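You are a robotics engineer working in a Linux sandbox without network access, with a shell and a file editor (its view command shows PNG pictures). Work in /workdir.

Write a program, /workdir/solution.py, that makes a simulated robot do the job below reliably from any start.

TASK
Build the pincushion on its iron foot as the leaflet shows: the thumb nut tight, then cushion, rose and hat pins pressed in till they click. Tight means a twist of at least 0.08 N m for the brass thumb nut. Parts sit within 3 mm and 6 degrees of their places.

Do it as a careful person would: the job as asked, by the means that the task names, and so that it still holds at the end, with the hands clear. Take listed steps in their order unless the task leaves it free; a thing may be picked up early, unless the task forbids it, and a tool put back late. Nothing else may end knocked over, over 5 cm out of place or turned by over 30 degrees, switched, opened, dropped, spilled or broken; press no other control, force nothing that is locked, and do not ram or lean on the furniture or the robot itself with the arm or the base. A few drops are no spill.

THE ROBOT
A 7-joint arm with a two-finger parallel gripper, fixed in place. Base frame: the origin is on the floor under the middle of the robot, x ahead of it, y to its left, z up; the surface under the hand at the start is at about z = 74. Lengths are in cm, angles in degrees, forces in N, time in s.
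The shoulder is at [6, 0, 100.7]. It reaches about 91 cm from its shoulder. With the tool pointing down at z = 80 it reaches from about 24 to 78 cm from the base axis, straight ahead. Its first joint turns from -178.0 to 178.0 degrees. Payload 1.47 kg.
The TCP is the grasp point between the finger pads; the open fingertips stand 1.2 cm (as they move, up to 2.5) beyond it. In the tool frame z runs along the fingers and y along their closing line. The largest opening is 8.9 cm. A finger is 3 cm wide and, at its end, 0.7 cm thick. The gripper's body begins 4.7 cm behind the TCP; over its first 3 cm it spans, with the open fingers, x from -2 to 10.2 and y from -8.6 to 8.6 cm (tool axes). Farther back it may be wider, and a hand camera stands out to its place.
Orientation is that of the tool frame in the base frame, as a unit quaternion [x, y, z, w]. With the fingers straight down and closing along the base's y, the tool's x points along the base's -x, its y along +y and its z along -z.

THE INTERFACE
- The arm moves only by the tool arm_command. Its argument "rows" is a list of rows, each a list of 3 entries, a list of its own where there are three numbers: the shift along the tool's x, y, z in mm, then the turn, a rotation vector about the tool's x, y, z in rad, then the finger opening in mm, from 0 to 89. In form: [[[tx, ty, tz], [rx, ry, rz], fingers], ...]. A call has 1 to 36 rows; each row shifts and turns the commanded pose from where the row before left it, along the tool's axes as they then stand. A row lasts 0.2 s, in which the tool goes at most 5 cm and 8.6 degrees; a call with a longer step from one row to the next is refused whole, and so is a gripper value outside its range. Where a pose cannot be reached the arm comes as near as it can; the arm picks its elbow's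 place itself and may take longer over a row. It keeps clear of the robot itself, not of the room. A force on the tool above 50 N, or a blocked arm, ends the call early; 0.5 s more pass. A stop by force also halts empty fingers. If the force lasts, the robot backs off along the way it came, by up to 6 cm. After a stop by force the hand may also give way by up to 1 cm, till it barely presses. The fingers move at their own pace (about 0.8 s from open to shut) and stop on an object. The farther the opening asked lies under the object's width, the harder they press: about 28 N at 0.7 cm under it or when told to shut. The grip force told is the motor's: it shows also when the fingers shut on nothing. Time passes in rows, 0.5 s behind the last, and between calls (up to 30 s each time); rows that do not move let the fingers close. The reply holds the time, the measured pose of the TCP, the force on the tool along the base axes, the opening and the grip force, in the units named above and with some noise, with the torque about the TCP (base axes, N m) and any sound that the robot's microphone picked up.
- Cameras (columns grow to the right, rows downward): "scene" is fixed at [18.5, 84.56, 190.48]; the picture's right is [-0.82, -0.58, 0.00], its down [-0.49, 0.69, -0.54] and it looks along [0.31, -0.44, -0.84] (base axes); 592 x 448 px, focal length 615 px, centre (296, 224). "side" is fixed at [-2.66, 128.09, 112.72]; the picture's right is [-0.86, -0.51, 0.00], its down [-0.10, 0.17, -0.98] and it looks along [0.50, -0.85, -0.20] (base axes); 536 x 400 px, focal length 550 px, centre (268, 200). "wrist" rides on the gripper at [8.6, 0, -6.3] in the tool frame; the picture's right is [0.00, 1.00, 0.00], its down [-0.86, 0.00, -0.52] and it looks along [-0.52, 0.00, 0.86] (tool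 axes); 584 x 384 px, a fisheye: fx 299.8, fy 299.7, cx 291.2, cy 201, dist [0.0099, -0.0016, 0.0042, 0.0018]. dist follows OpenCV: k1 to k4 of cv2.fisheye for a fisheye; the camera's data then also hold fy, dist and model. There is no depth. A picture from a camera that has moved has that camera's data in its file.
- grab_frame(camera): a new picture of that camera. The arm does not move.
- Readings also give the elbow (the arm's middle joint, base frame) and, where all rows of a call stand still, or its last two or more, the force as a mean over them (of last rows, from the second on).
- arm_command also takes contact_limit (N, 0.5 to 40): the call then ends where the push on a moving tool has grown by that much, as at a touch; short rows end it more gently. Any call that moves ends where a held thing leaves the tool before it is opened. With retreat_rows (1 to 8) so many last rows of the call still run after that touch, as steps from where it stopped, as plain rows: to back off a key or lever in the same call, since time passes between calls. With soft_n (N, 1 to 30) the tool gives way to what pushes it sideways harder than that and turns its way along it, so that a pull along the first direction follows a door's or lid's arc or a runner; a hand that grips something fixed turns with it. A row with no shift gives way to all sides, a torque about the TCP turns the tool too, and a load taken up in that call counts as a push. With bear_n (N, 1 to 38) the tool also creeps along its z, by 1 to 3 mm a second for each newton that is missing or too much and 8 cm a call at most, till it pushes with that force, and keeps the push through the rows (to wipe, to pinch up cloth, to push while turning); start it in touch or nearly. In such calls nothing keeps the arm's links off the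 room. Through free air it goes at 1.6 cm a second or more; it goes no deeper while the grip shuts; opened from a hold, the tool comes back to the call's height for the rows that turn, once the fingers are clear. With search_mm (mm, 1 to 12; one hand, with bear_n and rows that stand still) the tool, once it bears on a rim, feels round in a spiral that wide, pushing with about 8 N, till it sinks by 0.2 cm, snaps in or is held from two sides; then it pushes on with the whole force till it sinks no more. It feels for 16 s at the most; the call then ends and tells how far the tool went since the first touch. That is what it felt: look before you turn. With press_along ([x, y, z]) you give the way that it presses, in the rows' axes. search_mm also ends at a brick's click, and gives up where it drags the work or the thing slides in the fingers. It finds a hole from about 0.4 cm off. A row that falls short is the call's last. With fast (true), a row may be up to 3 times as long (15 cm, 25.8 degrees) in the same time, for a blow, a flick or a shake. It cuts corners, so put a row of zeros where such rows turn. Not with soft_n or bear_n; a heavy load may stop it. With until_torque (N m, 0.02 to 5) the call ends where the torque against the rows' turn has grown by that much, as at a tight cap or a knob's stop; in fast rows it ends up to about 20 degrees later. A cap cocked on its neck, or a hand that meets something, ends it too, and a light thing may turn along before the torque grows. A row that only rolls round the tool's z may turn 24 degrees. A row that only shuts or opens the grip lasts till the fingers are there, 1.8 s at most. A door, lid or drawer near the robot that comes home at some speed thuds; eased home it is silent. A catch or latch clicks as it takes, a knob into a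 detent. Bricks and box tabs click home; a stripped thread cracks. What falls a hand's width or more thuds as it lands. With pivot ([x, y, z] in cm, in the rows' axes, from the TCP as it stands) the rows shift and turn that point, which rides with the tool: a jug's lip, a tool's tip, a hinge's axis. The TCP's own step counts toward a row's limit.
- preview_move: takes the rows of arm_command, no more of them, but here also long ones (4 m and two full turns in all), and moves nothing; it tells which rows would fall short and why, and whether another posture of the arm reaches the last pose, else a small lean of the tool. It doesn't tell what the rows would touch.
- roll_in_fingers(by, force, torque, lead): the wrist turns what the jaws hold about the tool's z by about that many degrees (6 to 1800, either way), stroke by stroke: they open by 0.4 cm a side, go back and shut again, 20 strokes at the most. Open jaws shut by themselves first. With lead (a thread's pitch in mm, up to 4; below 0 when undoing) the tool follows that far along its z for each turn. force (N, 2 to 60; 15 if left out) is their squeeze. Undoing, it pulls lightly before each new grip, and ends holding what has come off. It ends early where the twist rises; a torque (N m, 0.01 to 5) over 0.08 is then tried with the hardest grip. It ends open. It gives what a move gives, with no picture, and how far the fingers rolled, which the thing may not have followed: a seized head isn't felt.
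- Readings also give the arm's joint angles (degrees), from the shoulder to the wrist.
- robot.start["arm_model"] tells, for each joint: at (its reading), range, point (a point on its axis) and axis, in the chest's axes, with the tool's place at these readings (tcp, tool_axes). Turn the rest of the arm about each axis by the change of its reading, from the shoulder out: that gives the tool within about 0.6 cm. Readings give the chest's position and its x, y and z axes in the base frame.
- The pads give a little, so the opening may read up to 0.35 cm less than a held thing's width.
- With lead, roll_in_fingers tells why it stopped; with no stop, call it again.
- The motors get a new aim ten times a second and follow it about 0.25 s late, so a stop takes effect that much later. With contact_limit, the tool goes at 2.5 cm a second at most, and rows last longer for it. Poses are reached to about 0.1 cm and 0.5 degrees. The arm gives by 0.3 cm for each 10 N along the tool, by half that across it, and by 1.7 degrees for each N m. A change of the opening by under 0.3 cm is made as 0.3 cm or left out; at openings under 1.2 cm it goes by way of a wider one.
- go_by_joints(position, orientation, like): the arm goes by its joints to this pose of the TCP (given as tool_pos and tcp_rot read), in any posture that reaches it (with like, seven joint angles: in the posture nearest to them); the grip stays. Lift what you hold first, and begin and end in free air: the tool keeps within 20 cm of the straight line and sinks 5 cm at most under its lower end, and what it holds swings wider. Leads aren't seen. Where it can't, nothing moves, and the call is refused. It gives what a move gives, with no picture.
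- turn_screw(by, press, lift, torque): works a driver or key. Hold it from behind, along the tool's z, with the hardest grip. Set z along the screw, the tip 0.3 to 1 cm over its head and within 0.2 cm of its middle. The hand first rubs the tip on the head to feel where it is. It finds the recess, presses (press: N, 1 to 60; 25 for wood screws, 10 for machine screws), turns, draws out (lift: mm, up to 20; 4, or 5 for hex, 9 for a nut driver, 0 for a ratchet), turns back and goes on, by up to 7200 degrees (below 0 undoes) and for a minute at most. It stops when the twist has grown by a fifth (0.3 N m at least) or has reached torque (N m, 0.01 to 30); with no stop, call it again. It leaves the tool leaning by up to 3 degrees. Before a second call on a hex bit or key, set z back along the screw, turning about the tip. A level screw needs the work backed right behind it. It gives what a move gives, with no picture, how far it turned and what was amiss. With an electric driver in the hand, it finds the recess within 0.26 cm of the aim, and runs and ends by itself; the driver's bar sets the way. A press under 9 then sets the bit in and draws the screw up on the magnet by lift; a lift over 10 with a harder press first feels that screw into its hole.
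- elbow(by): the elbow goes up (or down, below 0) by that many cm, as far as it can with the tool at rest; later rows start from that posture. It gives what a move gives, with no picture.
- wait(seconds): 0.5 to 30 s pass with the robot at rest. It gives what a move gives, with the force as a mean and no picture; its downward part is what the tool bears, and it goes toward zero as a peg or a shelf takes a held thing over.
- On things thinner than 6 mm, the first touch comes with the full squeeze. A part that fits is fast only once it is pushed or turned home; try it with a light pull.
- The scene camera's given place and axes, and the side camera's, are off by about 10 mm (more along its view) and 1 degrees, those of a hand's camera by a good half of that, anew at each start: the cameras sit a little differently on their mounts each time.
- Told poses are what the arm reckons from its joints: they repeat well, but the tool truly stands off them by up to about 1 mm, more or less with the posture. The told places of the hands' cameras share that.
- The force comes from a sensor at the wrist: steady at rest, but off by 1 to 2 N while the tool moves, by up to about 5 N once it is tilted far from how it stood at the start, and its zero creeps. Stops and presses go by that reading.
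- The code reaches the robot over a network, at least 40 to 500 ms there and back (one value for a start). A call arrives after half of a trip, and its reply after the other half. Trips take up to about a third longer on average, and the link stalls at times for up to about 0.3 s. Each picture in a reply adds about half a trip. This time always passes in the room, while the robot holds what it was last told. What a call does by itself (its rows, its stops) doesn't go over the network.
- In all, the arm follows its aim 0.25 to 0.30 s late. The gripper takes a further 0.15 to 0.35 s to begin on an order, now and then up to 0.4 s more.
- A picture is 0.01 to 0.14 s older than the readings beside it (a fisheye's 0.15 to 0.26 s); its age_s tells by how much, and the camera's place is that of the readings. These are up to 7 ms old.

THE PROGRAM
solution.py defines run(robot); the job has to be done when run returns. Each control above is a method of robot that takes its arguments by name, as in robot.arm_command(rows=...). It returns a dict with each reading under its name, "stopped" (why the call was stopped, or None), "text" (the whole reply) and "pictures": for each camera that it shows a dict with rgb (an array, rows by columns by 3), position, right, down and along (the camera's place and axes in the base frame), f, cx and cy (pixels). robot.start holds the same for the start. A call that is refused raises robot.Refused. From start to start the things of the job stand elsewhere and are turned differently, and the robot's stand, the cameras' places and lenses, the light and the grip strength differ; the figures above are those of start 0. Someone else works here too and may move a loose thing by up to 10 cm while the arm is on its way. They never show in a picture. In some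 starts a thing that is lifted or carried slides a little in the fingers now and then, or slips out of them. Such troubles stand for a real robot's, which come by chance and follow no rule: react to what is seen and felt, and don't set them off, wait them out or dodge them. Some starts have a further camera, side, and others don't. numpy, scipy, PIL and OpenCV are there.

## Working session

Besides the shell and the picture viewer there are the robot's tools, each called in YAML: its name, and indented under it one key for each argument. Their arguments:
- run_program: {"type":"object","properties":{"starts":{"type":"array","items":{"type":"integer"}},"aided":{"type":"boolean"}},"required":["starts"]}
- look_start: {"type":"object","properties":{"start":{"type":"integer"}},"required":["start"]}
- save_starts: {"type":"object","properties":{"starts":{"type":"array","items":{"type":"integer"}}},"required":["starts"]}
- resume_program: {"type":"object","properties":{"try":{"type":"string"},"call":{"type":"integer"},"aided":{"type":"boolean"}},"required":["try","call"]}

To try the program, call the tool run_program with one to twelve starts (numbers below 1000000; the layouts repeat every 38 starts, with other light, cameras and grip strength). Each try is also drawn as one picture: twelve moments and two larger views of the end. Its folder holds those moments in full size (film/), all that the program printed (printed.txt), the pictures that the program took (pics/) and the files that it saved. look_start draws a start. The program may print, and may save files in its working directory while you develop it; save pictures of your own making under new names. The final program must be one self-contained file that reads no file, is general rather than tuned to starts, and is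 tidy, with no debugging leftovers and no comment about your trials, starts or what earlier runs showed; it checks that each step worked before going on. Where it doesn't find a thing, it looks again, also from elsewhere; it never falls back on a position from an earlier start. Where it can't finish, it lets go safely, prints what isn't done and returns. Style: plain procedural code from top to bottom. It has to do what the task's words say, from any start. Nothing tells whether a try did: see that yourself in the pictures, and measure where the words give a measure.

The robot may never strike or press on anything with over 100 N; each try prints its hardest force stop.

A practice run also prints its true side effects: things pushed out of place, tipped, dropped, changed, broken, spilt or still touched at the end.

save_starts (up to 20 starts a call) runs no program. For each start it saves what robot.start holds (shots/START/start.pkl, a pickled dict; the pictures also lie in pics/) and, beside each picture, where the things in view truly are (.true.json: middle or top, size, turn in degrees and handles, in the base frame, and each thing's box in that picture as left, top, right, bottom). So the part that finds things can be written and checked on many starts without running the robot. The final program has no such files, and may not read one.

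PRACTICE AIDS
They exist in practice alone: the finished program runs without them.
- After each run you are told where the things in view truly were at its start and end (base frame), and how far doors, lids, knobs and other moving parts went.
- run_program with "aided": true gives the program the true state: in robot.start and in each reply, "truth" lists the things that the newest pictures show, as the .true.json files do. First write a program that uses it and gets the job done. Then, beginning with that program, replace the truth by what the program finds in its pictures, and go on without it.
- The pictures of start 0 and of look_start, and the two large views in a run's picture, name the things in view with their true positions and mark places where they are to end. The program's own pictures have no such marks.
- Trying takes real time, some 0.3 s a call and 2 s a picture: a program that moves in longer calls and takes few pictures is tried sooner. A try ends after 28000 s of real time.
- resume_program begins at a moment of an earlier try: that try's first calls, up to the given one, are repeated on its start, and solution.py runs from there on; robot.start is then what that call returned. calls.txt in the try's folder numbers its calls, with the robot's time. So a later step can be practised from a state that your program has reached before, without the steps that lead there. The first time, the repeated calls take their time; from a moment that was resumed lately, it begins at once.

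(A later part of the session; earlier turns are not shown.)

```bash
cd /workdir && cat src/d_fit.py src/d_locate.py
```

```text
# ---------------------------------------------------------------- seeing the parts

MIX = np.float32([[0.3, 0.5, 0.2], [-1, -0.15, 1], [-0.73, 0.98, -0.28]]).T   # from log colours to tones
SHADOW = (-0.38, -0.13, -0.005, 0.1, 0.05, 0.005)                                # what a shadow adds to a tone
CRISP = {'rose': 0.3}               # how far the edges of a ragged part can be trusted
FOCAL = 450.0                       # focal length of the straightened cut-outs that parts are matched in
SHEET = 128                         # points in a part's drawing, for its edges and for its faces each


def likeness(tone, material, change=0):
    """Log likelihood of the tones for a material."""
    mean, spread = np.float32(np.add(TONES[material], change)).reshape(2, 3)
    return -4 * np.log1p((((tone - mean) / spread) ** 2).sum(-1) / 5) - np.log(spread).sum()


def backdrop(view):
    """What the picture would show without the parts, as names of materials, and where that is the board's top."""
    rows, columns = np.indices(view['rgb'].shape[:2])[:, ::2, ::2] + 0.5
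    flat = np.stack([(columns - view['cx']) / view['f'], (rows - view['cy']) / view['fy']], -1)
    theta = np.linspace(0, 1.5, 60)
    bent = theta * np.polyval(np.r_[view['dist'][::-1], 1], theta ** 2)
    theta = np.interp(np.linalg.norm(flat, axis=-1), bent, theta)[..., None]
    place, axes = lens_of(view)
    rays = np.concatenate([unit(flat) * np.sin(theta), np.cos(theta)], -1) @ axes.T

    def hits(origin, frame, middle, half):
        ends = (np.array([-1, 1])[:, None, None, None] * half + middle - (place - origin) @ frame) / (rays @ frame + 1e-12)
        return np.maximum(ends.min(0).max(-1), 0) < ends.max(0).min(-1)

    board = S['board'], S['board axes']
    names = np.where(hits(*board, (0, 0, -BOARD[2]), (30, 46, 0.01)), 'table', 'any').astype('U6')
    names[hits(*board, (0, 0, -BOARD[2] / 2), (BOARD[0] + 0.05, BOARD[1] + 0.05, BOARD[2] / 2))] = 'border'
    names[hits(*board, (0, 0, 0), (BOARD[0] - 0.7, BOARD[1] - 0.7, 0.01))] = 'lilac'
    leaning = S['leaflet axes'] @ turn(EY, LEAFLET[2])
    names[hits(S['leaflet'], leaning, (1, 0, 15.3), (1, LEAFLET[0] + 0.2, 15.3))] = 'paper'
    for half in ((5.1, 5.1, 1.2), (2.5, 2.5, 3), (0.5, 0.5, ROD + 0.2)):
        names[hits(*board, (0, 0, half[2] / 2), np.multiply(half, (1, 1, 0.5)))] = 'any'
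    for x, y in HOLDERS:
        names[hits(*board, (x, y, 0.75), (0.65, 0.65, 0.75))] = 'any'
    return names.repeat(2, 0).repeat(2, 1), hits(*board, (0, 0, 0), (BOARD[0], BOARD[1], 0.01)).repeat(2, 0).repeat(2, 1)


def study(view):
    """Add to the view its tones under even light and how well the bare work place explains them."""
    if 'maps' in view:
        return view['maps']
    names, on_board = backdrop(view)
    free = open_pixels(view)
    names[free == 0] = 'black'
    tone = view['log'] @ MIX
    plain = (names == 'lilac') | (names == 'table')
    light = tone - np.where((names == 'lilac')[..., None], TONES['lilac'][:3], TONES['table'][:3])
    usual = np.median(light[plain], 0) if plain.any() else np.median(light, (0, 1))
    weight = plain * np.exp(-(((light - usual) / [0.6, 0.25, 0.06]) ** 2).sum(-1))
    sums = cv2.resize(np.float32(np.dstack([(light - usual) * weight[..., None], weight])), None, fx=0.25, fy=0.25,
                      interpolation=cv2.INTER_AREA)
    sums = cv2.resize(cv2.GaussianBlur(sums, (0, 0), 7), free.shape[::-1])
    tone = np.float32(tone - usual - sums[..., :3] / (sums[..., 3:] + 0.03))
    bare = np.full(free.shape, -99, np.float32)
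    for material in np.unique(names[::4, ::4]):
        near = cv2.dilate(np.uint8(names == material), np.ones((3, 3))) > 0
        bare[near] = np.max([bare[near], likeness(tone[near], material),
                             likeness(tone[near], material, SHADOW) - 1], 0)
    if view['holding']:
        free = np.pad(np.ones_like(free[4:-4, 4:-4]), 4)
    view['maps'] = np.dstack([tone, np.maximum(bare, likeness(tone, 'any') - 3), free, on_board & ~np.isin(names, ['any', 'paper'])]).astype(np.float32)
    return view['maps']


def evidence(maps, material):
    """How much better the material explains each pixel than the bare work place does."""
    like = np.max([likeness(maps[..., :3], one) for one in material.split()], 0)
    return np.tanh((like - maps[..., 3]) / 3) * maps[..., 4]


def drawings(kind, distance):
    """For each height of view, points on the part's visible edges and faces, with the viewer towards its +x."""
    if (kind, distance) in S['drawings']:
        return S['drawings'][kind, distance]
    corners, materials = profile_of(kind), [point[2] for point in PROFILES[kind]]
    runs = np.roll(corners, -1, 0) - corners
    lengths, normals = np.linalg.norm(runs, axis=1), unit(runs)[:, ::-1] * [1, -1]
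    marked = (angle(normals, np.roll(normals, 1, 0)) > 40) | (np.array(materials) != np.roll(materials, 1))
    solid = cv2.erode(cv2.fillPoly(np.zeros((800, 400), np.uint8), [np.int32(corners * 100 + [0, 400])], 1), np.ones((5, 5)))
    counts = np.ceil(lengths / 0.15).astype(int)
    run = np.repeat(np.arange(len(runs)), counts)
    spots = corners[run] + runs[run] * np.concatenate([(np.arange(n) + 0.5) / n for n in counts])[:, None]
    ring = np.radians(np.arange(3, 360, 6.0))

    def spun(flat, bearing):
        return np.stack([flat[:, 0] * np.cos(bearing), flat[:, 0] * np.sin(bearing), flat[:, 1]], -1)

    def pick(points, weights, eye):
        keep = np.flatnonzero(weights > 0)
        path = points[keep, None] + unit(eye - points[keep])[:, None] * (0.06 * 1.16 ** np.arange(32))[:, None]
        cells = np.int32(np.clip([100 * path[..., 2] + 400, 100 * np.hypot(path[..., 0], path[..., 1])], 0, [[[799]], [[399]]]))
        keep = keep[~solid[cells[0], cells[1]].any(1)]
        total = np.cumsum(weights[keep])
        return keep[np.searchsorted(total, (np.arange(SHEET) + 0.5) / SHEET * total[-1])], total[-1]

    sheets = []
    for height in np.radians(np.arange(-90, 91, 5)):
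        eye = distance * np.array([np.cos(height) + 1e-3, 0, np.sin(height)])
        i, bearing = grid(np.arange(len(corners)), ring)
        rims = spun(corners[i], bearing)
        before, after = [(spun(normals[j], bearing) * (eye - rims)).sum(1) > 0 for j in (i - 1, i)]
        rim_lengths = corners[i, 0] * np.radians(6) * ((before != after) | (marked[i] & before))
        cosine = (spots[:, 0] - normals[run, 1] * (eye[2] - spots[:, 1]) / (normals[run, 0] + 1e-9)) / eye[0]
        j, side = grid(np.arange(len(run)), [-1, 1])
        grazed = side * np.arccos(np.clip(cosine[j], -1, 1))
        edges = np.vstack([rims, spun(spots[j], grazed)])
        ways = np.vstack([unit(np.cross(EZ, rims)), spun(unit(runs)[run[j]], grazed)])
        weights = np.r_[rim_lengths, ((lengths / counts)[run] * (np.abs(cosine) < 1) * (normals[run, 0] > 0))[j]]
        e, length = pick(edges, weights * np.linalg.norm(np.cross(ways, unit(eye - edges)), axis=1), eye)
        j, bearing = grid(np.arange(len(run)), ring)
        faces = spun(spots[j], bearing)
        facing = (spun(normals[run[j]], bearing) * unit(eye - faces)).sum(1)
        f, area = pick(faces, facing * spots[j, 0] * np.radians(6) * (lengths / counts)[run[j]], eye)
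        shades = np.searchsorted(sorted(set(materials)), materials)[run[j[f]]]
        sheets.append((np.float32(np.vstack([edges[e], edges[e] + 0.01 * ways[e], faces[f]])), shades, length, area))
    S['drawings'][kind, distance] = [np.array(column) for column in zip(*sheets)]
    return S['drawings'][kind, distance]


def cut_out(view, kind, middle, reach):
    """The view round a spot, straightened, as maps of edges and of materials at three grades of blur."""
    place = lens_of(view)[0]
    ahead, distance = unit(middle - place), np.linalg.norm(middle - place)
    axes = np.stack([across(ahead), np.cross(ahead, across(ahead)), ahead], 1)
    n = int(reach * FOCAL / distance)
    spots = np.moveaxis(np.indices((2 * n + 1, 2 * n + 1))[::-1], 0, -1)
    pixels = project(view, place + np.dstack([spots - n, np.full(spots.shape[:2], FOCAL)]) @ axes.T)
    maps = np.dstack([sample(study(view)[..., i:i + 3].copy(), pixels) for i in (0, 3)])
    maps[..., 4] = maps[..., 4] > 0.99
    if maps[n // 2:-n // 2, n // 2:-n // 2, 4].mean() < 0.4:
        return None
    tone = cv2.GaussianBlur(maps[..., :3] * np.float32([1, 0.6, 1.6]), (0, 0), 0.9)
    gy, gx = np.gradient(tone, axis=(0, 1))
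    doubled = ((gx + 1j * gy) ** 2).sum(-1)
    slope, bearing = np.float32(np.sqrt(np.abs(doubled))), np.angle(doubled)
    step = np.dstack([np.cos(bearing / 2), np.sin(bearing / 2)])
    ridge = (slope >= sample(slope, spots + step)) & (slope > sample(slope, spots - step))
    edges = ridge * slope ** 2 / (slope ** 2 + 0.018 ** 2) * cv2.erode(maps[..., 4], np.ones((5, 5)))
    edges = np.float32(edges[..., None] * np.dstack([np.cos(bearing), np.sin(bearing)]))
    shades = [evidence(maps, material) for material in sorted({point[2] for point in PROFILES[kind]})]
    grades = []
    for blur in np.maximum(np.array([0.25, 0.11, 0.04]) * FOCAL / distance, [2.5, 1.8, 1.2]):
        grades.append((np.dstack([cv2.GaussianBlur(edges, (0, 0), blur) * np.float32(2.2 * blur), maps[..., 4:]]),
                       np.vstack([np.dstack([cv2.GaussianBlur(s, (0, 0), 0.6 * blur), maps[..., 5]]) for s in shades])))
    sheets = drawings(kind, min((12, 19, 32), key=lambda d: abs(d - distance)))
    return {'place': place, 'axes': axes, 'n': n, 'grades': grades, 'sheets': sheets}


def agreement(cut, grade, poses):
    """For poses (middle and axis): the part's edges and colours found in the cut-out, and how much of it is in sight."""
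    middle, axis = poses[:, :3], unit(poses[:, 3:])
    eye = cut['place'] - middle
    side = unit(np.cross(axis, eye))
    frame = np.stack([np.cross(side, axis), side, axis], 1)
    points, shades, length, area = cut['sheets']
    k = np.int32(np.round((180 - angle(eye, axis)) / 5))
    frame = np.concatenate([frame @ cut['axes'], frame[..., 2:]], 2)
    Y = points[k] @ np.float32(frame) + np.float32(np.c_[-eye @ cut['axes'], middle[:, 2] - S['board'][2]])[:, None]
    pixels = np.clip(Y[..., :2] / Y[..., 2:3] * np.float32(FOCAL) + cut['n'], 0, 2 * cut['n'])
    low = Y[..., 3] < -0.05
    dx, dy = np.moveaxis(pixels[:, SHEET:2 * SHEET] - pixels[:, :SHEET], -1, 0)
    c, s, free, board = np.moveaxis(sample(cut['grades'][grade][0], pixels[:, :SHEET]), -1, 0)
    free = free * (1 - board * low[:, :SHEET])
    edges = (free * (np.clip((c * (dy * dy - dx * dx) - 2 * s * dx * dy) / (dx * dx + dy * dy + 1e-9), -0.2, 1) - 0.15)).mean(1)
    pixels[:, 2 * SHEET:, 1] += shades[k] * (2 * cut['n'] + 1)
    shade, board = np.moveaxis(sample(cut['grades'][grade][1], pixels[:, 2 * SHEET:]), -1, 0)
    colours = (shade * (1 - board * low[:, 2 * SHEET:])).mean(1)
    return np.array([edges * length[k] / length.mean(), colours * area[k] / area.mean(), free.mean(1)])


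def climb(score, starts, spread, rounds, tries):
    """The starts evolved towards a higher score, the best first; spread shapes the first trial steps."""
    x, shape = np.array(starts), np.tile(np.eye(6), (len(starts), 1, 1))
    ranks = np.log(tries // 5 + 0.5) - np.log(np.arange(1, tries // 5 + 1))
    ranks /= ranks.sum()
    for _ in range(rounds):
        noise = S['dice'].standard_normal((len(x), tries // 2, 6))
        steps = np.concatenate([noise, -noise], 1) @ np.swapaxes(np.linalg.cholesky(shape), 1, 2)
        order = np.argsort(-score((x[:, None] + steps @ spread).reshape(-1, 6)).reshape(len(x), -1), 1)
        best = np.take_along_axis(steps, order[:, :len(ranks), None], 1)
        x = x + ranks @ best @ spread
        x[:, 3:] = unit(x[:, 3:])
        shape = 0.45 * shape + 0.55 * np.swapaxes(best, 1, 2) @ (ranks[:, None] * best) + 1e-6 * np.eye(6)
    return x[np.argsort(-score(x))]


def sphere(count):
    height = 1 - (np.arange(count) + 0.5) * 2 / count
    bearing = np.arange(count) * np.pi * (3 - np.sqrt(5))
    return np.stack([np.sqrt(1 - height ** 2) * np.cos(bearing), np.sqrt(1 - height ** 2) * np.sin(bearing), height], 1)


def gap_under(name, poses):
    """How far the part would hover over the table or the board in these poses; below zero it would cut into them."""
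    corners, axis = profile_of(name), unit(poses[:, 3:])
    side = unit(np.cross(axis, EZ + 1e-4 * EX))
    bearing = np.radians(np.arange(0, 360, 22.5))[:, None, None]
    spokes = np.cos(bearing) * side + np.sin(bearing) * np.cross(axis, side)
    points = poses[:, :3] + corners[:, 0, None, None, None] * spokes + corners[:, 1, None, None, None] * axis
    return to_ground(points).min((0, 1))


def fit(name, views, pose, spread, anyhow=False, prior=None):
    """The part's pose near a guess, as middle and axis, and how well the views bear it out.

    spread shapes the search steps. With anyhow, every direction of the axis is tried. prior rates poses beforehand.
    """
    kind = kind_of(name)
    wide = np.linalg.norm(spread[:3], axis=1).max()
    cuts = [cut_out(view, kind, pose[:3], np.linalg.norm(size_of(kind)) + 0.4 + 2.5 * wide) for view in views]
    cuts = [cut for cut in cuts if cut]
    if len(cuts) < max(1, min(2, len(views))):
        return pose, -1.0

    def scorer(grade, colour):
        def score(poses):
            found = sum(agreement(cut, grade, poses) for cut in cuts) / len(cuts)
            return CRISP.get(kind, 1) * found[0] + colour * found[1] + (prior(poses) if prior else 0)
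        return score

    starts = np.tile(pose, (3, 1))
    if anyhow:
        axes = np.vstack([[EZ, EZ, -EZ], sphere(36)])
        starts = climb(scorer(0, 1.2), np.c_[np.tile(pose[:3], (len(axes), 1)), axes], spread, 3, 16)[:14]
    starts = climb(scorer(0, 1.0), starts, spread * (0.5 if anyhow else 1), 4, 30)[:8]
    starts = climb(scorer(1, 0.7), starts, spread * 0.12 / wide, 5, 30)[:3]
    starts = climb(scorer(2, 0.5), starts, spread * 0.05 / wide, 9, 40)
    edges, colours, sight = sum(agreement(cut, 2, starts[:1]) for cut in cuts)[:, 0]
    return starts[0], (CRISP.get(kind, 1) * edges + 0.4 * colours) / max(sight, 0.7 * len(cuts))


def steps_of(name, shift, lean):
    """Search steps of this size in place, and of this many cm at the part's rim in its direction."""
    return np.diag([shift] * 3 + [lean / np.linalg.norm(size_of(name))] * 3)



# ---------------------------------------------------------------- finding the parts

# The support by the pictures from which on a place is worth a closer look, and from which on the part counts as seen there.
SUPPORT = {'lace bobbin': (0.15, 0.42), 'pearl collar': (0.15, 0.4), 'green bobbin': (0.12, 0.32), 'tart tin': (0.25, 0.55),
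           'thumb nut': (0.12, 0.4), 'cushion': (0.2, 0.48), 'rose': (-0.12, 0.12), 'hat pin': (0.07, 0.19)}


def ground_at(X):
    """The points brought down onto the table or the board."""
    on_board = (np.abs(((X - S['board']) @ S['board axes'])[..., :2]) < BOARD[:2]).all(-1)
    return X * [1, 1, 0] + (S['board'][2] - BOARD[2] * ~on_board)[..., None] * EZ


def likely_places(name, views, count):
    """Free places where the views best show the part's colours."""
    radius, half = size_of(name)
    x, y = np.arange(-26, 26, 0.5), np.arange(-46, 46, 0.5)
    places = ground_at(np.stack(grid(x, y, [0]), -1) + S['board']) + min(radius, half) * EZ
    materials = {one for point in PROFILES[kind_of(name)] for one in point[2].split()} - {'any', 'hole'}
    total, weight = 0, 0.5
    for view in views:
        maps = study(view)
        shades = np.max([evidence(maps, material) for material in materials], 0)
        pixels = project(view, places)
        size = radius * view['f'] / np.linalg.norm(places - lens_of(view)[0], axis=1)
        blurs = np.array([1.5, 3, 6, 12, 24])
        blurred = np.stack([sample(cv2.GaussianBlur(shades, (0, 0), blur), pixels) for blur in blurs], 1)
        k = np.abs(np.log(0.45 * size[:, None] / blurs)).argmin(1)
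        seen = sample(maps[..., 4].copy(), pixels)
        total, weight = total + seen * blurred[np.arange(len(k)), k], weight + seen
    worth = np.where(has_room(name, places) & (weight > 1.4), total / weight, -9)
    found = []
    while len(found) < count and worth.max() > -0.3:
        found.append(places[worth.argmax()])
        worth[np.linalg.norm(places - found[-1], axis=1) < radius + 0.8] = -9
    return found


def best_views(views, middle, count):
    """The views that show a spot nearest and free of the fingers."""
    sight = [sample(study(view)[..., 4].copy(), project(view, middle + 1.5 * sphere(12))).mean() ** 2
             / np.linalg.norm(lens_of(view)[0] - middle) for view in views]
    return [views[k] for k in np.argsort(sight)[::-1][:count] if sight[k] > 0]


def resting(name):
    """Rates poses of a loose part: it doesn't cut into the ground, and seldom hovers over it."""
    def prior(poses):
        gap = gap_under(name, poses)
        return -0.5 * np.clip(-gap - 0.1, 0, 2) - 0.1 * np.clip(gap - 0.3, 0, 3)
    return prior


def stubs():
    """Where the middle of a pin would be in each of the board's holders."""
    return S['board'] + np.c_[HOLDERS, [0.3 + size_of('hat pin')[1]] * len(HOLDERS)] @ S['board axes'].T


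def has_room(name, places):
    return to_things(places, [name]) > 0.75 * size_of(name).min()


def measure(name, views, middle):
    """The pose of a loose part near this place, and its support."""
    if kind_of(name) == 'hat pin' and np.linalg.norm(stubs() - middle, axis=1).min() < 1:
        return fit(name, views, np.r_[middle, EZ], np.diag([0.15, 0.15, 0.15, 0, 0, 0]))
    pose, support = fit(name, views, np.r_[middle, EZ], steps_of(name, 0.5, 0.45), True, resting(name))
    if name not in REVERSIBLE:
        flipped = fit(name, views, pose * [1, 1, 1, -1, -1, -1], steps_of(name, 0.3, 0.3), False, resting(name))
        pose, support = max((pose, support), flipped, key=lambda found: found[1])
    upright, share = fit(name, views, np.r_[pose[:3], EZ], np.diag([0.25, 0.25, 0.25, 0, 0, 0]))
    levels = S['board'][2] + size_of(name)[1] - np.array([0, BOARD[2]])
    levels = levels[np.abs(levels - upright[2]) < 0.2]
    if len(levels) and (share > 0.93 * support or (name == 'rose' and angle(pose[3:], EZ) < 20)):
        pose, support = np.r_[upright[:2], levels[0], EZ], share
    return pose, support if has_room(name, pose[:3]) else -1.0


def is_there(name, support):
    return support > SUPPORT[kind_of(name)][1]


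def search(name, views):
    """Note the likeliest pose of a loose part anywhere in the views, apart from places already found empty."""
    def is_new(place):
        return has_room(name, place) and all(np.linalg.norm(place - empty) > 1.5 for empty in S['empty'])

    S['poses'].pop(name, None)
    for places in [stubs()] * (kind_of(name) == 'hat pin') + [likely_places(name, views, 5)]:
        fits = [measure(name, best_views(views, place, 4), place) for place in places if is_new(place)]
        fits = [found for found in fits if is_new(found[0][:3]) and found[1] > SUPPORT[kind_of(name)][0]]
        if fits:
            S['poses'][name] = np.split(max(fits, key=lambda found: found[1])[0], 2)
            return


def take_stock(views):
    """Find all loose parts anew, the most striking ones first."""
    order = ('cushion', 'lace bobbin', 'tart tin', 'green bobbin', 'thumb nut', 'pearl collar', 'rose', 'hat pin 1', 'hat pin 2')
    loose = [name for name in order if name not in S['done']]
    for name in loose:
        S['poses'].pop(name, None)
    for name in loose:
        search(name, views)


def find_eyelets(views, middle, axis):
    """The direction from the cushion's middle to one of the pins' holes; None if the views don't show them."""
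    top = middle + size_of('cushion')[1] * axis
    spokes = turn(axis, np.arange(360.0)) @ across(axis)
    rings = top + EYELET * spokes[:, None] + np.array([0.1, 0.5])[:, None, None, None] * spokes[::30]
    contrast = np.zeros(360)
    for view in views:
        if angle(lens_of(view)[0] - top, axis) < 68:
            light, free = np.moveaxis(sample(study(view)[..., [0, 4]].copy(), project(view, rings)), -1, 0)
            contrast += (free.min((0, 2)) > 0.99) * (light[1] - light[0]).mean(1)
    contrast += np.roll(contrast, 180)
    near = (contrast.argmax() + np.arange(-8, 9)) % 360
    if contrast.max() < 0.3:
        return None
    return unit(np.maximum(contrast[near] - 0.5 * contrast.max(), 0) @ spokes[near])
```

```bash
cd /workdir && cat src/e_survey.py src/f_grasp.py src/g_job.py
```

```text
# ---------------------------------------------------------------- looking round

def look_round(robot, target, distances, elevations, count):
    """Pictures of the target from several sides."""
    return [look(robot) for p, R in viewpoints(target, distances, elevations, count) if travel(robot, p, R)]


def survey(robot):
    """Pictures that show the whole work place, each spot from several sides."""
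    set_fingers(robot, WIDE)
    return [view for along in (0, 18, -18)
            for view in look_round(robot, S['board'] + [-1, along, 0], [33, 37], [55, 70, 85], 3)]


def settle_arm(robot, p, R):
    """Go by joints to a pose in free air, so that the arm takes its elbow-up posture."""
    like = inverse(p, R)[0][0]
    note(robot.go_by_joints(position=p.tolist(), orientation=Rotation.from_matrix(R).as_quat().tolist(), like=like.tolist()))


def begin(robot):
    """Take in the first readings; gives the first pictures."""
    start = robot.start
    S.update({'arm': start['arm_model'], 'chest': np.array(start['chest position'], float), 'clicks': 0, 'opening': WIDE,
              'held': None, 'load': np.zeros((0, 4)), 'poses': {}, 'done': [], 'empty': [], 'lens shift': np.zeros(6),
              'drawings': {}, 'dice': np.random.default_rng(0)})
    note(start)
    views = [dict(view_of(picture), width=S['width'], p=S['p'], R=S['R']) for picture in start['pictures'].values()]
    place, axes = next(view['told'] for view in views if 'dist' in view)
    S['lens place'], S['lens axes'] = (place - S['p']) @ S['R'], S['R'].T @ axes
    return views


def learn_work_place(robot, views):
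    """Find the board, the leaflet and the parts; True if the board was found."""
    for bearing in (0, 30, -30, 0):
        middle = find_board(views)
        if middle is None:
            settle_arm(robot, turn(EZ, float(bearing)) @ [40, 0, TABLE + 36], turn(EZ, bearing + 180.0) @ DOWN)
            views = views + [look(robot), view_of(robot.grab_frame(camera='scene')['pictures']['scene'])]
            continue
        set_board(middle, 0.0)
        S['leaflet'], S['leaflet axes'], S['leaflet reach'] = middle + [BOARD[0], 0, -BOARD[2]], np.eye(3), 60.0
        settle_arm(robot, np.array([0.7 * middle[0], 0.7 * middle[1], TABLE + 32]), turn(EZ, 90.0) @ DOWN)
        views = survey(robot)
        middle = find_board(views)
        if middle is not None:
            set_board(middle, 0.0)
            if measure_board(views):
                measure_leaflet(views)
                take_stock(views)
                return True
    return False


def find(robot, name):
    """Measure a loose part from close by; where it isn't, look for it anew. True if it was found."""
    S['empty'] = []
    for _ in range(5):
        if name in S['poses']:
            middle = S['poses'][name][0]
            set_fingers(robot, WIDE)
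            views = look_round(robot, middle, [14, 17, 20, 24, 29], [35, 50, 65, 80], 4)
            pose, support = measure(name, views, middle)
            if np.linalg.norm(pose[:3] - middle) > 1:
                pose, support = measure(name, views, pose[:3])
            if is_there(name, support) and np.linalg.norm(pose[:3] - middle) < 3:
                S['poses'][name] = np.split(pose, 2)
                return True
            S['empty'].append(middle)
        take_stock(survey(robot))
    return False


# ---------------------------------------------------------------- choosing a grasp

def seat_of(name, level=2):
    """The part's middle when its lower end is at one of its three heights."""
    aside = {'hat pin 1': EYELET, 'hat pin 2': -EYELET}.get(name, 0) * S['eyelets']
    return S['rod'] + aside + (SEATS[kind_of(name)][level] + size_of(name)[1] - ROD) * EZ


def grips_of(name):
    """Ways to hold a part: the hand's pitch against it, its middle and axis in the tool frame, and their worth."""
    width, heights, span = GRIPS[kind_of(name)]
    pitch, aside, depth, height = grid(np.arange(-180, 180, 10.0), [-1.1, -0.85, -0.65, -0.4, 0, 0.4, 0.65, 0.85, 1.1],
                                       [0.35, 0.48, 0.58, 0.7, 0.8, 0.9, 1.0, 1.3, 1.8], heights)
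    axes = turn(EY, -pitch) @ -EZ
    middles = np.stack([aside, 0 * aside, fingertip(width) - depth], 1) - height[:, None] * axes
    margin = np.minimum(depth - span * np.abs(axes[:, 0]), 1.5 - np.abs(aside) - span * np.abs(axes[:, 2])) + span / 2
    worth = 2.5 * np.log(np.clip(margin, 0.1, 1.0)) + 0.1 * depth - 0.5 * np.abs(aside) + 1.5 * (height - heights[0])
    return pitch, middles, axes, worth


def awkward(tilt):
    """The cost of working with the hand tilted so far from straight down."""
    return 0.02 * np.abs(tilt) + (tilt / 55) ** 2


def hand_gaps(p, R, widths, but=()):
    """For tool poses, the least gaps to the ground and to the things while the fingers go between these widths."""
    fingers = [balls[balls[:, 2] > -7] for balls in map(hand_balls, widths[1:])]
    return clearance(p, R, np.vstack([hand_balls(widths[0])] + fingers), but)


def poses_for(name, middle, grip, lean=0.0):
    """Tool poses, all round, that bring a part held in this grip to a place, with its axis leaning as asked."""
    upright = turn(EY, np.degrees(np.arctan2(grip[1][0], -grip[1][2]))) @ DOWN
    R = turn(EZ, np.arange(0, 360, 15.0)) @ turn(EY, lean) @ swing(upright @ grip[1], EZ) @ upright
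    return middle - R @ grip[0], R


def mountable(name, pitch, middles):
    """Which grips leave the hand clear of the stack and the ground when the part is put in its place."""
    width, good = GRIPS[kind_of(name)][0], np.zeros(len(pitch), bool)
    loose = [other for other in S['poses'] if other not in S['done']]
    chosen = np.flatnonzero(np.abs(pitch - 20) < 81)
    for bearing in (0.0, 180.0, 90.0, -90.0):
        chosen = chosen[~good[chosen]]
        R = turn(EZ, bearing + 180) @ turn(EY, pitch[chosen]) @ DOWN
        p = seat_of(name, 1) - np.einsum('nij,nj->ni', R, middles[chosen])
        if len(p):
            ground, things = hand_gaps(p, R, (width + 0.8, width), loose)
            good[chosen] = (ground > 0.5) & (things > 0.09)
    return good


def grasps(name, middle, axis, pitch, middles, worth):
    """The best reachable grasps of a loose part among these grips: grip's number, tool pose and opening."""
    width = GRIPS[kind_of(name)][0]
    spokes = turn(axis, np.arange(0, 360, 10.0)) @ unit(np.cross(np.cross(axis, EZ + 1e-3 * EX), axis))
    frames = np.stack([spokes, np.cross(axis, spokes), 0 * spokes + axis], -1)
    pitches, number = np.unique(pitch, return_inverse=True)
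    R = frames[:, None] @ turn(EY, pitches) @ DOWN
    q, reachable = np.zeros(R.shape[:2] + (7,)), angle(R[..., 2], -EZ) < 72
    if not reachable.any():
        return
    q[reachable], reachable[reachable] = inverse(middle - 2 * R[reachable][..., 2], R[reachable])
    side, k = np.nonzero(reachable[:, number])
    strain = 0.003 * np.abs(q[..., 6]) + 0.006 * np.abs(q[..., 4]) + awkward(angle(R[..., 2], -EZ))
    R, worth = R[side, number[k]], worth[k] - strain[side, number[k]]
    p = middle - np.einsum('nij,nj->ni', R, middles[k])
    tips = np.array([(x, y * (width / 2 + 0.7), fingertip(width)) for x in (-1.5, 1.5) for y in (-1, 1)])
    order = np.flatnonzero(to_ground(p[:, None] + tips @ np.swapaxes(R, 1, 2)).min(1) > 0.12)
    order = order[np.argsort(-worth[order])]
    for play, least in ((1.6, 0.35), (0.9, 0.12)):
        for batch in np.array_split(order, len(order) // 400 + 1):
            if len(batch):
                ground, things = hand_gaps(p[batch], R[batch], (width + play, width), [name])
                good = np.flatnonzero((ground > 0.12) & (things > least))
                for i in batch[good[np.argsort(-worth[batch[good]] - 1.2 * np.minimum(things[good], 1.2))]][:3]:
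                    if inverse(np.array([p[i], p[i] - 4 * R[i, :, 2], p[i] + 4 * EZ]), R[[i, i, i]])[1].all():
                        yield k[i], p[i], R[i], width + play


def best_pose(p, R, width, but=(), rise=4.0):
    """Of several tool poses the one that is clear, in reach also from above, and handiest; None if none is."""
    q, good = inverse(p, R)
    ground, things = hand_gaps(p, R, (width + 0.8, width), but)
    good &= inverse(p + rise * EZ, R)[1] & (ground > 0.1) & (things > -0.1)
    worth = np.minimum(things, 2) - 0.004 * np.abs(q - S['q']).sum(1) - 0.01 * np.abs(q[:, 4]) - 0.004 * np.abs(q[:, 6])
    k = np.argmax(np.where(good, worth, -np.inf))
    return (p[k], R[k]) if good[k] else None


def free_spots(name):
    """Flat places with the most room round them, where a part can be put down."""
    spots = ground_at(np.stack(grid(np.arange(-20, 9, 1.5), np.arange(-30, 31, 1.5), [0]), -1) + S['board'])
    edge = np.abs((np.abs((spots - S['board']) @ S['board axes'])[:, :2] - BOARD[:2]).max(1))
    worth = np.minimum(np.minimum(to_things(spots + EZ, [name]), 2 * edge), 10)
    worth -= 0.15 * np.abs(np.linalg.norm(spots[:, :2], axis=1) - 56) + 2 * (spots[:, 2] < S['board'][2] - 0.5)
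    found = []
    for _ in range(3):
        found.append(spots[worth.argmax()])
        worth[np.linalg.norm(spots - found[-1], axis=1) < 8] = -np.inf
    return found


def height_of(name, lean):
    """How high the part's middle is when it touches the ground at this lean."""
    return (profile_of(name) @ [abs(np.sin(np.radians(lean))), -np.cos(np.radians(lean))]).max()


def put_down_pose(name, grip, lean):
    """A tool pose that brings the held part down to a free spot, leaning so far to the robot's left or right; None if there is none."""
    width = GRIPS[kind_of(name)][0]
    for spot in free_spots(name):
        p, R = poses_for(name, spot + height_of(name, lean) * EZ, grip, lean)
        p[:, 2] += np.clip(0.15 - hand_gaps(p, R, (width + 0.8, width))[0], 0, 0.6)
        sideways = np.abs(R @ grip[1] @ unit(spot * [1, 1, 0])) < 0.6
        pose = best_pose(p[sideways], R[sideways], width, [name])
        if pose:
            return pose
    return None


def plan_grasp(name):
    """A grasp from which the part can be mounted, or else put down nearer to upright.

    Gives the grip, the tool pose, the opening and the lean to put it down at (None to mount it); None if there is none.
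    """
    middle, axis = S['poses'][name]
    ends = [axis]
    if name in REVERSIBLE:
        outward = (middle - S['board']) / BOARD * [1, 1, 0]
        axis = axis * np.sign(axis @ (EZ + 0.3 * unit(outward ** 5)))
        ends = [axis, -axis]
    pitch, middles, axes, worth = grips_of(name)
    direct = mountable(name, pitch, middles)
    for lean in (None, 0, 15, -15, 38, -38, 70, -70, 90, -90, 105, -105, 115, -115):
        tilt = (pitch + (lean or 0) + 180) % 360 - 180
        chosen = np.flatnonzero(direct if lean is None else np.abs(tilt - 15) < 56)
        if lean is not None:
            R = turn(EY, tilt[chosen]) @ DOWN
            balls = hand_balls(GRIPS[kind_of(name)][0])
            low = (balls[:, :3] @ R[:, 2].T - balls[:, 3:]).min(0) - (R[:, 2] * middles[chosen]).sum(1)
            chosen = chosen[low + height_of(name, lean) > -0.15]
        for end in ends:
            found = grasps(name, middle, end, pitch[chosen], middles[chosen], (worth - awkward(tilt))[chosen])
            for _, (k, p, R, opening) in zip(range(6), found):
                grip = middles[chosen[k]], axes[chosen[k]]
                if (mounting_pose(name, grip) if lean is None else put_down_pose(name, grip, float(lean))):
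                    return grip, p, R, opening, lean
    return None


def mounting_pose(name, grip, eyelets=None):
    """A tool pose with the held part where it is let go; eyelets is the direction of the cushion's holes in the hand."""
    p, R = poses_for(name, seat_of(name, 1), grip)
    if eyelets is not None:
        bearing = R[0] @ eyelets @ S['board axes']
        R = turn(EZ, np.degrees(np.arctan2(bearing[0], bearing[1])) + np.array([0, 180.0])) @ R[0]
        p = seat_of(name, 1) - R @ grip[0]
    rise = SEATS[kind_of(name)][0] - SEATS[kind_of(name)][1] + 2
    return best_pose(p, R, GRIPS[kind_of(name)][0], [name], rise)


# ---------------------------------------------------------------- handling the parts

def hold(name, grip):
    """Note the part in the hand: its middle and axis in the tool frame."""
    radius, half = size_of(name)
    rim = radius * turn(grip[1], np.arange(0, 360, 30.0)) @ across(grip[1])
    points = np.vstack([grip[0] + end * grip[1] + np.vstack([rim, 0 * EZ]) for end in (-half, 0, half)])
    S.update(held=name, grip=grip, load=np.c_[points, np.zeros(len(points))])
    S['poses'].pop(name, None)


def holds(name):
    return abs(S['width'] - GRIPS[kind_of(name)][0]) < 0.45


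def let_go(robot):
    """Open the fingers a little and draw the hand back."""
    R = S['R']
    if S['held'] and holds(S['held']):
        S['poses'][S['held']] = S['p'] + R @ S['grip'][0], R @ S['grip'][1]
    S.update(held=None, load=np.zeros((0, 4)))
    set_fingers(robot, max(S['opening'], S['width'] + 0.9))
    move(robot, S['p'] - 1.0 * R[:, 2] + 0.3 * EZ, R, step=0.5)
    move(robot, S['p'] + 5 * unit(EZ - R[:, 2]), R, step=1.5)


def pick_up(robot, name, grip, p, R, opening):
    """Take a loose part by the planned grasp and lift it; True if it is in the hand."""
    set_fingers(robot, opening)
    if not travel(robot, p - 4 * R[:, 2], R):
        return False
    known = np.concatenate(S['poses'][name])
    pose, support = fit(name, [look(robot)], known, np.r_[0.15 * R.T * [[0.5], [1], [0.5]] @ np.eye(3, 6), np.zeros((3, 6))])
    aside = (pose - known)[:3] @ R[:, 1]
    if not is_there(name, 1.2 * support) or abs(aside) > 0.35:
        return False
    p = p + aside * R[:, 1]
    move(robot, p - 0.8 * R[:, 2], R, step=0.5, contact_limit=3) and move(robot, p, R, step=0.2, rest=2, contact_limit=3)
    if np.linalg.norm(S['p'] - p) < 0.25:
        set_fingers(robot, GRIPS[kind_of(name)][0] - (0.9 if name == 'rose' else 1.35))
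        send(robot, rest_rows(2))
        if holds(name):
            hold(name, grip)
            move(robot, p + 1.5 * EZ, R, step=0.4) and move(robot, p + 4 * EZ, R, step=1.2)
            if holds(name):
                return True
    S['opening'] = opening
    let_go(robot)
    return False


def see_grip(robot, name):
    """Measure how the part truly sits in the fingers; gives the picture, or None if it isn't there."""
    view = look(robot)
    p, R = view['p'], view['R']
    middle, axis = S['grip']
    spread = np.zeros((6, 6))
    spread[:3, :3] = R.T * [[0.3], [0.08], [0.3]]
    spread[3, 3:] = R @ np.cross(EY, axis) * 0.15
    pose, support = fit(name, [view], np.r_[p + R @ middle, R @ axis], spread)
    if angle(pose[3:], R @ axis) < (15 if name == 'rose' else 2.5):
        spread[3] = 0
        pose, support = fit(name, [view], np.r_[pose[:3], R @ axis], 0.4 * spread)
    if not holds(name):
        return None
    if is_there(name, 1.5 * support):
        hold(name, ((pose[:3] - p) @ R * [1, 0, 1], unit(pose[3:] @ R * [1, 0, 1])))
    return view


def put_down(robot, name, lean):
    """Set the held part down on a free spot."""
    for _ in range(2):
        pose = put_down_pose(name, S['grip'], float(lean))
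        if pose and travel(robot, pose[0] + 3 * EZ, pose[1]):
            see_grip(robot, name)
    if pose and holds(name):
        move(robot, pose[0] + 0.7 * EZ, pose[1], step=0.4, contact_limit=3)
        move(robot, pose[0] - 0.5 * EZ, pose[1], step=0.08, contact_limit=1.5)
    let_go(robot)


def spiral(pitch, reach):
    """Level offsets that cover a disc evenly, the nearest first."""
    i, j = grid(np.arange(-8, 9), np.arange(-8, 9))
    offsets = pitch * np.stack([i + j / 2, j * 0.75 ** 0.5, 0 * i], 1)
    size = np.linalg.norm(offsets, axis=1)
    order = np.argsort(size + 1e-3 * np.arctan2(offsets[:, 1], offsets[:, 0]))
    return offsets[order[size[order] <= reach]]


def feed_in(robot, name, rim, R, depth, reach):
    """Feel with light touches for the spot where the held part sinks past a rim; True once it has.

    rim is the tool's position at which the part would touch the rim.
    """
    tried = []
    for offset in spiral(0.17, reach):
        move(robot, rim + offset + 0.4 * EZ, R, step=0.4, rest=2)
        move(robot, rim + offset - depth * EZ, R, step=0.08, contact_limit=2)
        if not holds(name):
            return False
        sunk = rim[2] - S['p'][2]
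        if sunk > depth - 0.12:
            return True
        tried.append((sunk, offset))
        move(robot, S['p'] * [1, 1, 0] + (rim[2] + 0.4) * EZ, R, step=0.4)
        sunk, offset = max(tried, key=lambda touch: touch[0])
        if len(tried) > 2 and sunk - np.median([touch[0] for touch in tried]) > 0.28:
            move(robot, rim + offset + 0.4 * EZ, R, step=0.4, rest=2)
            move(robot, rim + offset - depth * EZ, R, step=0.08, contact_limit=2)
            if rim[2] - S['p'][2] > sunk - 0.1:
                return holds(name)
            tried = [touch for touch in tried if touch[0] < sunk]
            move(robot, S['p'] * [1, 1, 0] + (rim[2] + 0.4) * EZ, R, step=0.4)
    return False


def slide_down(robot, name, height, R):
    """Guide the held part down till the tool is at this height, working it free where it catches; True if it gets there."""
    line = S['p'] * [1, 1, 0]
    for offset in spiral(0.07, 0.2):
        move(robot, line + offset + S['p'][2] * EZ, R, step=0.2)
        if S['p'][2] < height + 0.8 or move(robot, line + offset + (height + 0.6) * EZ, R, step=0.3, contact_limit=3):
            move(robot, line + offset + (height - 0.3) * EZ, R, step=0.1, contact_limit=3)
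        if not holds(name) or S['p'][2] < height + 0.25:
            return holds(name)
        move(robot, S['p'] + 0.25 * EZ, R, step=0.25)
    return False


def press(robot, forces, **options):
    """Push straight down, harder step by step, till it clicks; then ease off. True if it clicked."""
    clicks, down = S['clicks'], (-EZ @ S['R']).tolist()
    for force in forces:
        if S['clicks'] == clicks:
            send(robot, rest_rows(8), bear_n=force, press_along=down, **options)
    send(robot, rest_rows(8), bear_n=1, press_along=down, **options)
    return S['clicks'] > clicks


def screw_down(robot, height):
    """Run the nut down its thread and tighten it; True if the twist rose with the tool at this height."""
    for _ in range(7):
        set_fingers(robot, GRIPS['thumb nut'][0] - 1.35)
        if not holds('thumb nut'):
            return False
        reply = note(robot.roll_in_fingers(by=1800, force=20, torque=TWIST, lead=1.25))
        S['opening'] = S['width']
        if reply['stopped'] and 'twist' in reply['stopped']:
            return abs(S['p'][2] - height) < 0.3
    return False


def mount(robot, name):
    """Bring the held part to its place and let it go there; True if all felt right."""
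    kind = kind_of(name)
    rim, release, _ = SEATS[kind]
    eyelets, clicks = None, S['clicks']
    for _ in range(4):
        pose = mounting_pose(name, S['grip'], eyelets)
        if not pose:
            return False
        p, R = pose
        over = p + (rim - release + 1.8) * EZ
        if np.linalg.norm(S['p'] - over) < 1 and angle(S['R'].T, R.T).max() < 5:
            break
        view = travel(robot, over, R) and see_grip(robot, name)
        if not holds(name):
            return False
        if view and name == 'cushion':
            eyelets = find_eyelets([view], view['p'] + view['R'] @ S['grip'][0], view['R'] @ S['grip'][1])
            eyelets = None if eyelets is None else eyelets @ view['R']
    else:
        return False
    depth = {'thumb nut': 0.5, 'rose': 0.45, 'hat pin': 0.6}.get(kind, 0.8)
    if not feed_in(robot, name, p + (rim - release) * EZ, R, depth, 0.7 if name == 'rose' else 0.46):
        return False
    if kind == 'thumb nut':
        send(robot, [[[0, 0, 0], [0, 0, -0.1 * np.sign(S['q'][6])], 10 * S['opening']]] * 6, bear_n=4)
        good = screw_down(robot, p[2])
    elif kind == 'hat pin':
        good = S['clicks'] > clicks or press(robot, (6, 9, 12, 16, 20), soft_n=1)
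    else:
        good = kind == 'rose' or slide_down(robot, name, p[2], R)
    if good or kind == 'thumb nut':
        let_go(robot)
    return good


def press_from_above(robot, name):
    """Press the part at the top of the stack home with the shut fingertips; True if it clicked."""
    top = seat_of(name) + (size_of(name)[1] + fingertip(0)) * EZ
    p, R = best_pose(*poses_for(name, top, (0 * EZ, -EZ)), 0, [name])
    set_fingers(robot, 0)
    if not travel(robot, p + 1.5 * EZ, R):
        return False
    move(robot, p - 0.3 * EZ, R, step=0.1, contact_limit=2)
    forces = (16, 22, 26, 30, 35) if name == 'cushion' else (6, 9, 12, 16, 20, 25, 30)
    clicked = abs(S['p'][2] - p[2]) < 0.6 and press(robot, forces)
    move(robot, S['p'] + 3 * EZ, R, step=1)
    return clicked


def sits_right(robot, name):
    """Look at a part in its place; True if it is there. The rod's place is refined by it."""
    seat = seat_of(name)
    S['poses'][name] = seat, EZ
    set_fingers(robot, WIDE)
    views = look_round(robot, seat, [14, 17, 20], [35, 50, 65], 3)
    pose, support = fit(name, views, np.r_[seat, EZ], np.diag([0.2, 0.2, 0.2, 0, 0, 0]))
    if not is_there(name, 1.3 * support) or np.linalg.norm(pose[:3] - seat) > 0.5:
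        return False
    if name in STEPS[:6]:
        S['rod'] = S['rod'] + (pose[:3] - seat) * [1, 1, 0] * (1 if name == 'cushion' else 0.6)
    if name == 'cushion':
        eyelets = find_eyelets(views, pose[:3], EZ)
        if eyelets is None or abs(eyelets @ S['board axes'][:, 0]) > np.sin(np.radians(3.5)):
            return False
        S['eyelets'] = eyelets * np.sign(eyelets[1])
    return True


def do_step(robot, name):
    """Find a part, take it and mount it, again where something goes amiss; True once it sits right."""
    for _ in range(9):
        if not find(robot, name):
            return False
        plan = plan_grasp(name)
        if not plan or not pick_up(robot, name, *plan[:4]):
            continue
        clicks = S['clicks']
        if plan[4] is not None:
            put_down(robot, name, plan[4])
        elif mount(robot, name):
            if sits_right(robot, name):
                if name not in ('cushion', 'rose') or S['clicks'] > clicks or press_from_above(robot, name):
                    return True
        elif S['held']:
            if holds(name):
                move(robot, S['p'] + (SEATS[kind_of(name)][0] + S['board'][2] + 2 - (S['p'] + S['load'][:, :3] @ S['R'].T)[:, 2].min()) * EZ, step=0.4)
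                put_down(robot, name, 0)
            else:
                let_go(robot)
    return False


def run(robot):
    if learn_work_place(robot, begin(robot)):
        S['eyelets'] = S['board axes'][:, 1]
        for name in STEPS:
            if not do_step(robot, name):
                break
            S['done'].append(name)
    left = [name for name in STEPS if name not in S['done']]
    print('Not done: ' + ', '.join(left) if left else 'The pincushion is built.')
```

```bash
cd /workdir && cat build.py dev/dbg.py dev/lib.py dev/evalplan.py dev/collect2.py; ls runs
```

```text
import sys,glob
src=''.join(open(f).read() for f in sorted(glob.glob('/workdir/src/*.py')))
for t in sys.argv[1:]: src+='\n\n'+open(t).read()
open('/workdir/solution.py','w').write(src.rstrip()+'\n')
compile(src,'solution.py','exec')
print(len(src.split('\n')),'lines')
import pickle, time
np.set_printoptions(precision=2,suppress=True,linewidth=200)
LOGF=open('dbg.txt','w')
def dbg(*a):
    LOGF.write(' '.join(str(x) for x in a)+'\n'); LOGF.flush()
LOG=[]
_look=look
def look(robot):
    class P:
        def grab_frame(self,**k):
            self.r=robot.grab_frame(**k); return self.r
    pr=P(); v=_look(pr)
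    if pr.r.get('truth') is not None:
        S['truth']=pr.r['truth']
    LOG.append(dict({k:x for k,x in v.items() if k not in('rgb','log')},tag=S.get('tag'),truth=pr.r.get('truth'),at=(S['p'],S['R'],S['q']),time=S.get('time'),held=S.get('held'),n=len(LOG)))
    v['n']=len(LOG)-1
    return v
_note=note
def note(r):
    S['time']=r['time_s']; S['reply']=r
    return _note(r)
def dump():
    pickle.dump(dict(views=LOG,S={k:v for k,v in S.items() if k not in('reply','views','models')}),open('log.pkl','wb'))
_travel=travel
def travel(robot,p,R):
    t=S['time']; ok=_travel(robot,p,R)
    q=inverse(p,R)[0][0]
    dbg('travel',ok,f"t{S['time']:.0f} dt{S['time']-t:.1f}",p,'q',np.round(q).astype(int),'dq',np.round(S['q']-q).astype(int),'e',S['p']-p,S['reply']['stopped'] or '')
    return ok
import sys,glob,pickle,json
import numpy as np
from PIL import Image
np.set_printoptions(precision=2,suppress=True,linewidth=170)
for _f in sorted(glob.glob('/workdir/src/*.py')): exec(compile(open(_f).read(),_f,'exec'))
_D={}
FULL={'lace':'lace bobbin','collar':'pearl collar','green':'green bobbin','tin':'tart tin','nut':'thumb nut','cushion':'cushion','rose':'rose','pin a':'hat pin','pin b':'hat pin'}
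NAMES={'lace bobbin':'lace','pearl collar':'collar','green ribbon bobbin':'green','tart tin':'tin','brass thumb nut':'nut','velvet cushion':'cushion','ivory paper rose':'rose','pearl hat pin':'pin'}
def load(d,keep_poses=False):
    L=pickle.load(open(d+'/log.pkl','rb')); S.clear(); S.update(L['S']); S['drawings']=_D; S['dice']=np.random.default_rng(0)
    files=sorted(glob.glob(d+'/pics/*_wrist.png'),key=lambda f:int(f.split('/')[-1].split('_')[0]))[1:]
    files=files[len(files)-len(L['views']):]
    V=[]
    for v,f in zip(L['views'],files):
        v=dict(v,rgb=np.array(Image.open(f).convert('RGB')),file=f)
        v.setdefault('holding',None)
        V.append(view_of(v))
    if not keep_poses: S['poses']={}
    return V
def truths(V):
    T={}
    for v in V:
        for t in v['truth'] or []:
            n=NAMES.get(t['name'],t['name'])
            if n=='pin': n+=' a' if t['centre'][1]>S['board'][1]-22 else ' b'
            T[n]=t
    return T
def crop_frame(v,c,up=EZ):
    place,_=lens_of(v); d=unit(c-place); r=unit(np.cross(d,up)); u=np.cross(r,d)
    return place,d,r,u,np.linalg.norm(c-place)
def crop(v,c,half,n=240,up=EZ,gain=True):
    place,d,r,u,D=crop_frame(v,c,up)
    g=(np.arange(n)+.5-n/2)/n*2*half
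    X=c+g[None,:,None]*r-g[:,None,None]*u
    im=cv2.remap(v['rgb'],np.float32(project(v,X)),None,cv2.INTER_CUBIC)
    if gain: im=np.clip(im*(235/np.percentile(im,99.5)),0,255).astype(np.uint8)
    return np.ascontiguousarray(im)
def to_crop(v,c,half,X,n=240,up=EZ):
    place,d,r,u,D=crop_frame(v,c,up); Y=X-place; s=D/(Y@d)
    return np.stack([(Y@r)*s,-(Y@u)*s],-1)/(2*half)*n+n/2-.5
def sheet(ims,cols,out='/tmp/a.png'):
    ims=list(ims)+[np.zeros_like(ims[0])]*(-len(ims)%cols)
    Image.fromarray(np.vstack([np.hstack(ims[i:i+cols]) for i in range(0,len(ims),cols)])).save(out)
def vtruth(v,name):
    return truths([v]).get(name)

def overlay(v,kind,pose,half=None,n=240,c=None):
    c=pose[:3] if c is None else c; half=half or np.linalg.norm(size_of(kind))+.4
    im=crop(v,c,half,n); place=lens_of(v)[0]; eye=place-pose[:3]; axis=unit(pose[3:]); side=unit(np.cross(axis,eye))
    sh=drawings(kind,min((12, 19, 32), key=lambda d: abs(d - np.linalg.norm(eye))))
    P=sh[0][int(round((180-angle(eye,axis))/5))][:SHEET]@np.stack([np.cross(side,axis),side,axis])+pose[:3]
    for u in to_crop(v,c,half,P,n): cv2.circle(im,tuple(np.int32(np.round(u*4))),3,(0,255,255),-1,cv2.LINE_AA,2)
    return im
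exec(open('/workdir/dev/lib.py').read())
import time
from multiprocessing import Pool
cv2.setNumThreads(1)
def job(d):
    V=load(d); S.update(done=[],empty=[],eyelets=EY,q=np.array([0,10,0,90,0,80,0.])); out=[d[9:]]
    f=d+'/stock.pkl'
    try: S['poses']=pickle.load(open(f,'rb'))
    except Exception:
        take_stock([v for v in V if v['tag']=='survey'])
        for n in ['lace','collar','green','tin','nut','cushion','rose']:
            k=FULL[n]; S['poses'][k]=np.split(measure(k,[v for v in V if v['tag']==n],S['poses'][k][0])[0],2)
        pickle.dump(S['poses'],open(f,'wb'))
    for n in STEPS:
        t0=time.time(); pl=plan_grasp(n); tl=angle(S['poses'][n][1],EZ)
        if not pl: out.append(f'{n[:5]} t{tl:.0f} NONE')
        else:
            g,p,R,o,lean=pl; th=np.degrees(np.arctan2(g[1][0],-g[1][2])); c=g[0]+GRIPS[kind_of(n)][1][0]*g[1]
            out.append(f'{n[:4]}'+(f' t{tl:.0f}' if tl>1 else '')+(f' p{th:.0f} T{angle(R[:,2],-EZ):.0f}' if abs(th)+tl>1 else '')+(f' x{c[0]:.1f}' if abs(c[0])>.05 else '')+f' d{fingertip(GRIPS[kind_of(n)][0])-c[2]:.2f}'+(' narrow' if o-GRIPS[kind_of(n)][0]<1 else '')+(f' LEAN{lean}' if lean is not None else '')+(f' {time.time()-t0:.0f}s' if time.time()-t0>2.5 else ''))
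        S['poses'][n]=(seat_of(n),EZ); S['done'].append(n)
    return ' | '.join(out)
if __name__=='__main__':
    with Pool(2) as P:
        for r in P.map(job,sorted(glob.glob(sys.argv[1]))): print(r)
NAMES={'lace bobbin':('lace',2.3,2.2),'pearl collar':('collar',1.5,.6),'green ribbon bobbin':('green',1.8,1.5),'tart tin':('tin',3,.6),'brass thumb nut':('nut',1.3,1.1),'velvet cushion':('cushion',2.9,1.9),'ivory paper rose':('rose',1.6,1.1),'pearl hat pin':('pin',.9,3)}
def size_of(name):
    r,h=[v[1:] for v in NAMES.values() if v[0]==name.split()[0]][0]
    return r+.5,h+.5
def run(robot):
    S['tag']='survey'
    try:
        views,ok=begin(robot)
        dbg(ok,len(views),S['lens shift'],S['board'],S['leaflet'])
        for v in LOG:
            for t in v['truth']:
                if t['name'] in NAMES:
                    n=NAMES[t['name']][0]
                    if n=='pin': n+=' a' if t['centre'][1]>S['board'][1]-22 else ' b'
                    S['poses'][n]=(np.array(t['centre']),EZ)
        def ring(n,c,els,step,dist):
            S['tag']=n; k=0
            for el,dip in els:
                P=[]
                for b in np.arange(0,360,step)+k*step/3:
                  for d in dist:
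                    R=turn(EZ,b)@turn(EY,el-59.+dip)@DOWN
                    lk=R@S['lens axes']@turn(EX,-dip)[:,2]
                    p=c-d*lk-R@S['lens place']
                    q,ok=inverse(p,R)
                    if ok[0] and min(clearance(p,R,hand_balls(WIDE)))[0]>.9: P.append((q[0,6],p,R)); break
                P.sort(key=lambda x:x[0]*(-1)**k); k+=1
                for _,p,R in P:
                    if travel(robot,p,R): look(robot)
        ring('rose',S['poses']['rose'][0],[(12,32),(22,30),(35,20),(60,0),(85,0)],30,[14,16,18,21,24])
        for n in ('green','collar','tin','nut','cushion','pin a'):
            ring(n,S['poses'][n][0],[(15,30)],60,[16,18,21,24])
        ring('rod',S['rod']-2*EZ,[(15,10)],90,[15,18,21])
    finally:
        dump()
003_start9
004_start0
005_start0
006_start1
006_start2
007_start35
008_start35
009_start35
010_start35
011_start18
011_start21
011_start25
012_start43
012_start63
013_start40
013_start41
013_start42
013_start47
013_start49
013_start50
013_start53
013_start54
013_start58
013_start60
013_start72
013_start74
014_start42
014_start58
015_start42
015_start49
015_start50
015_start53
016_start35
```

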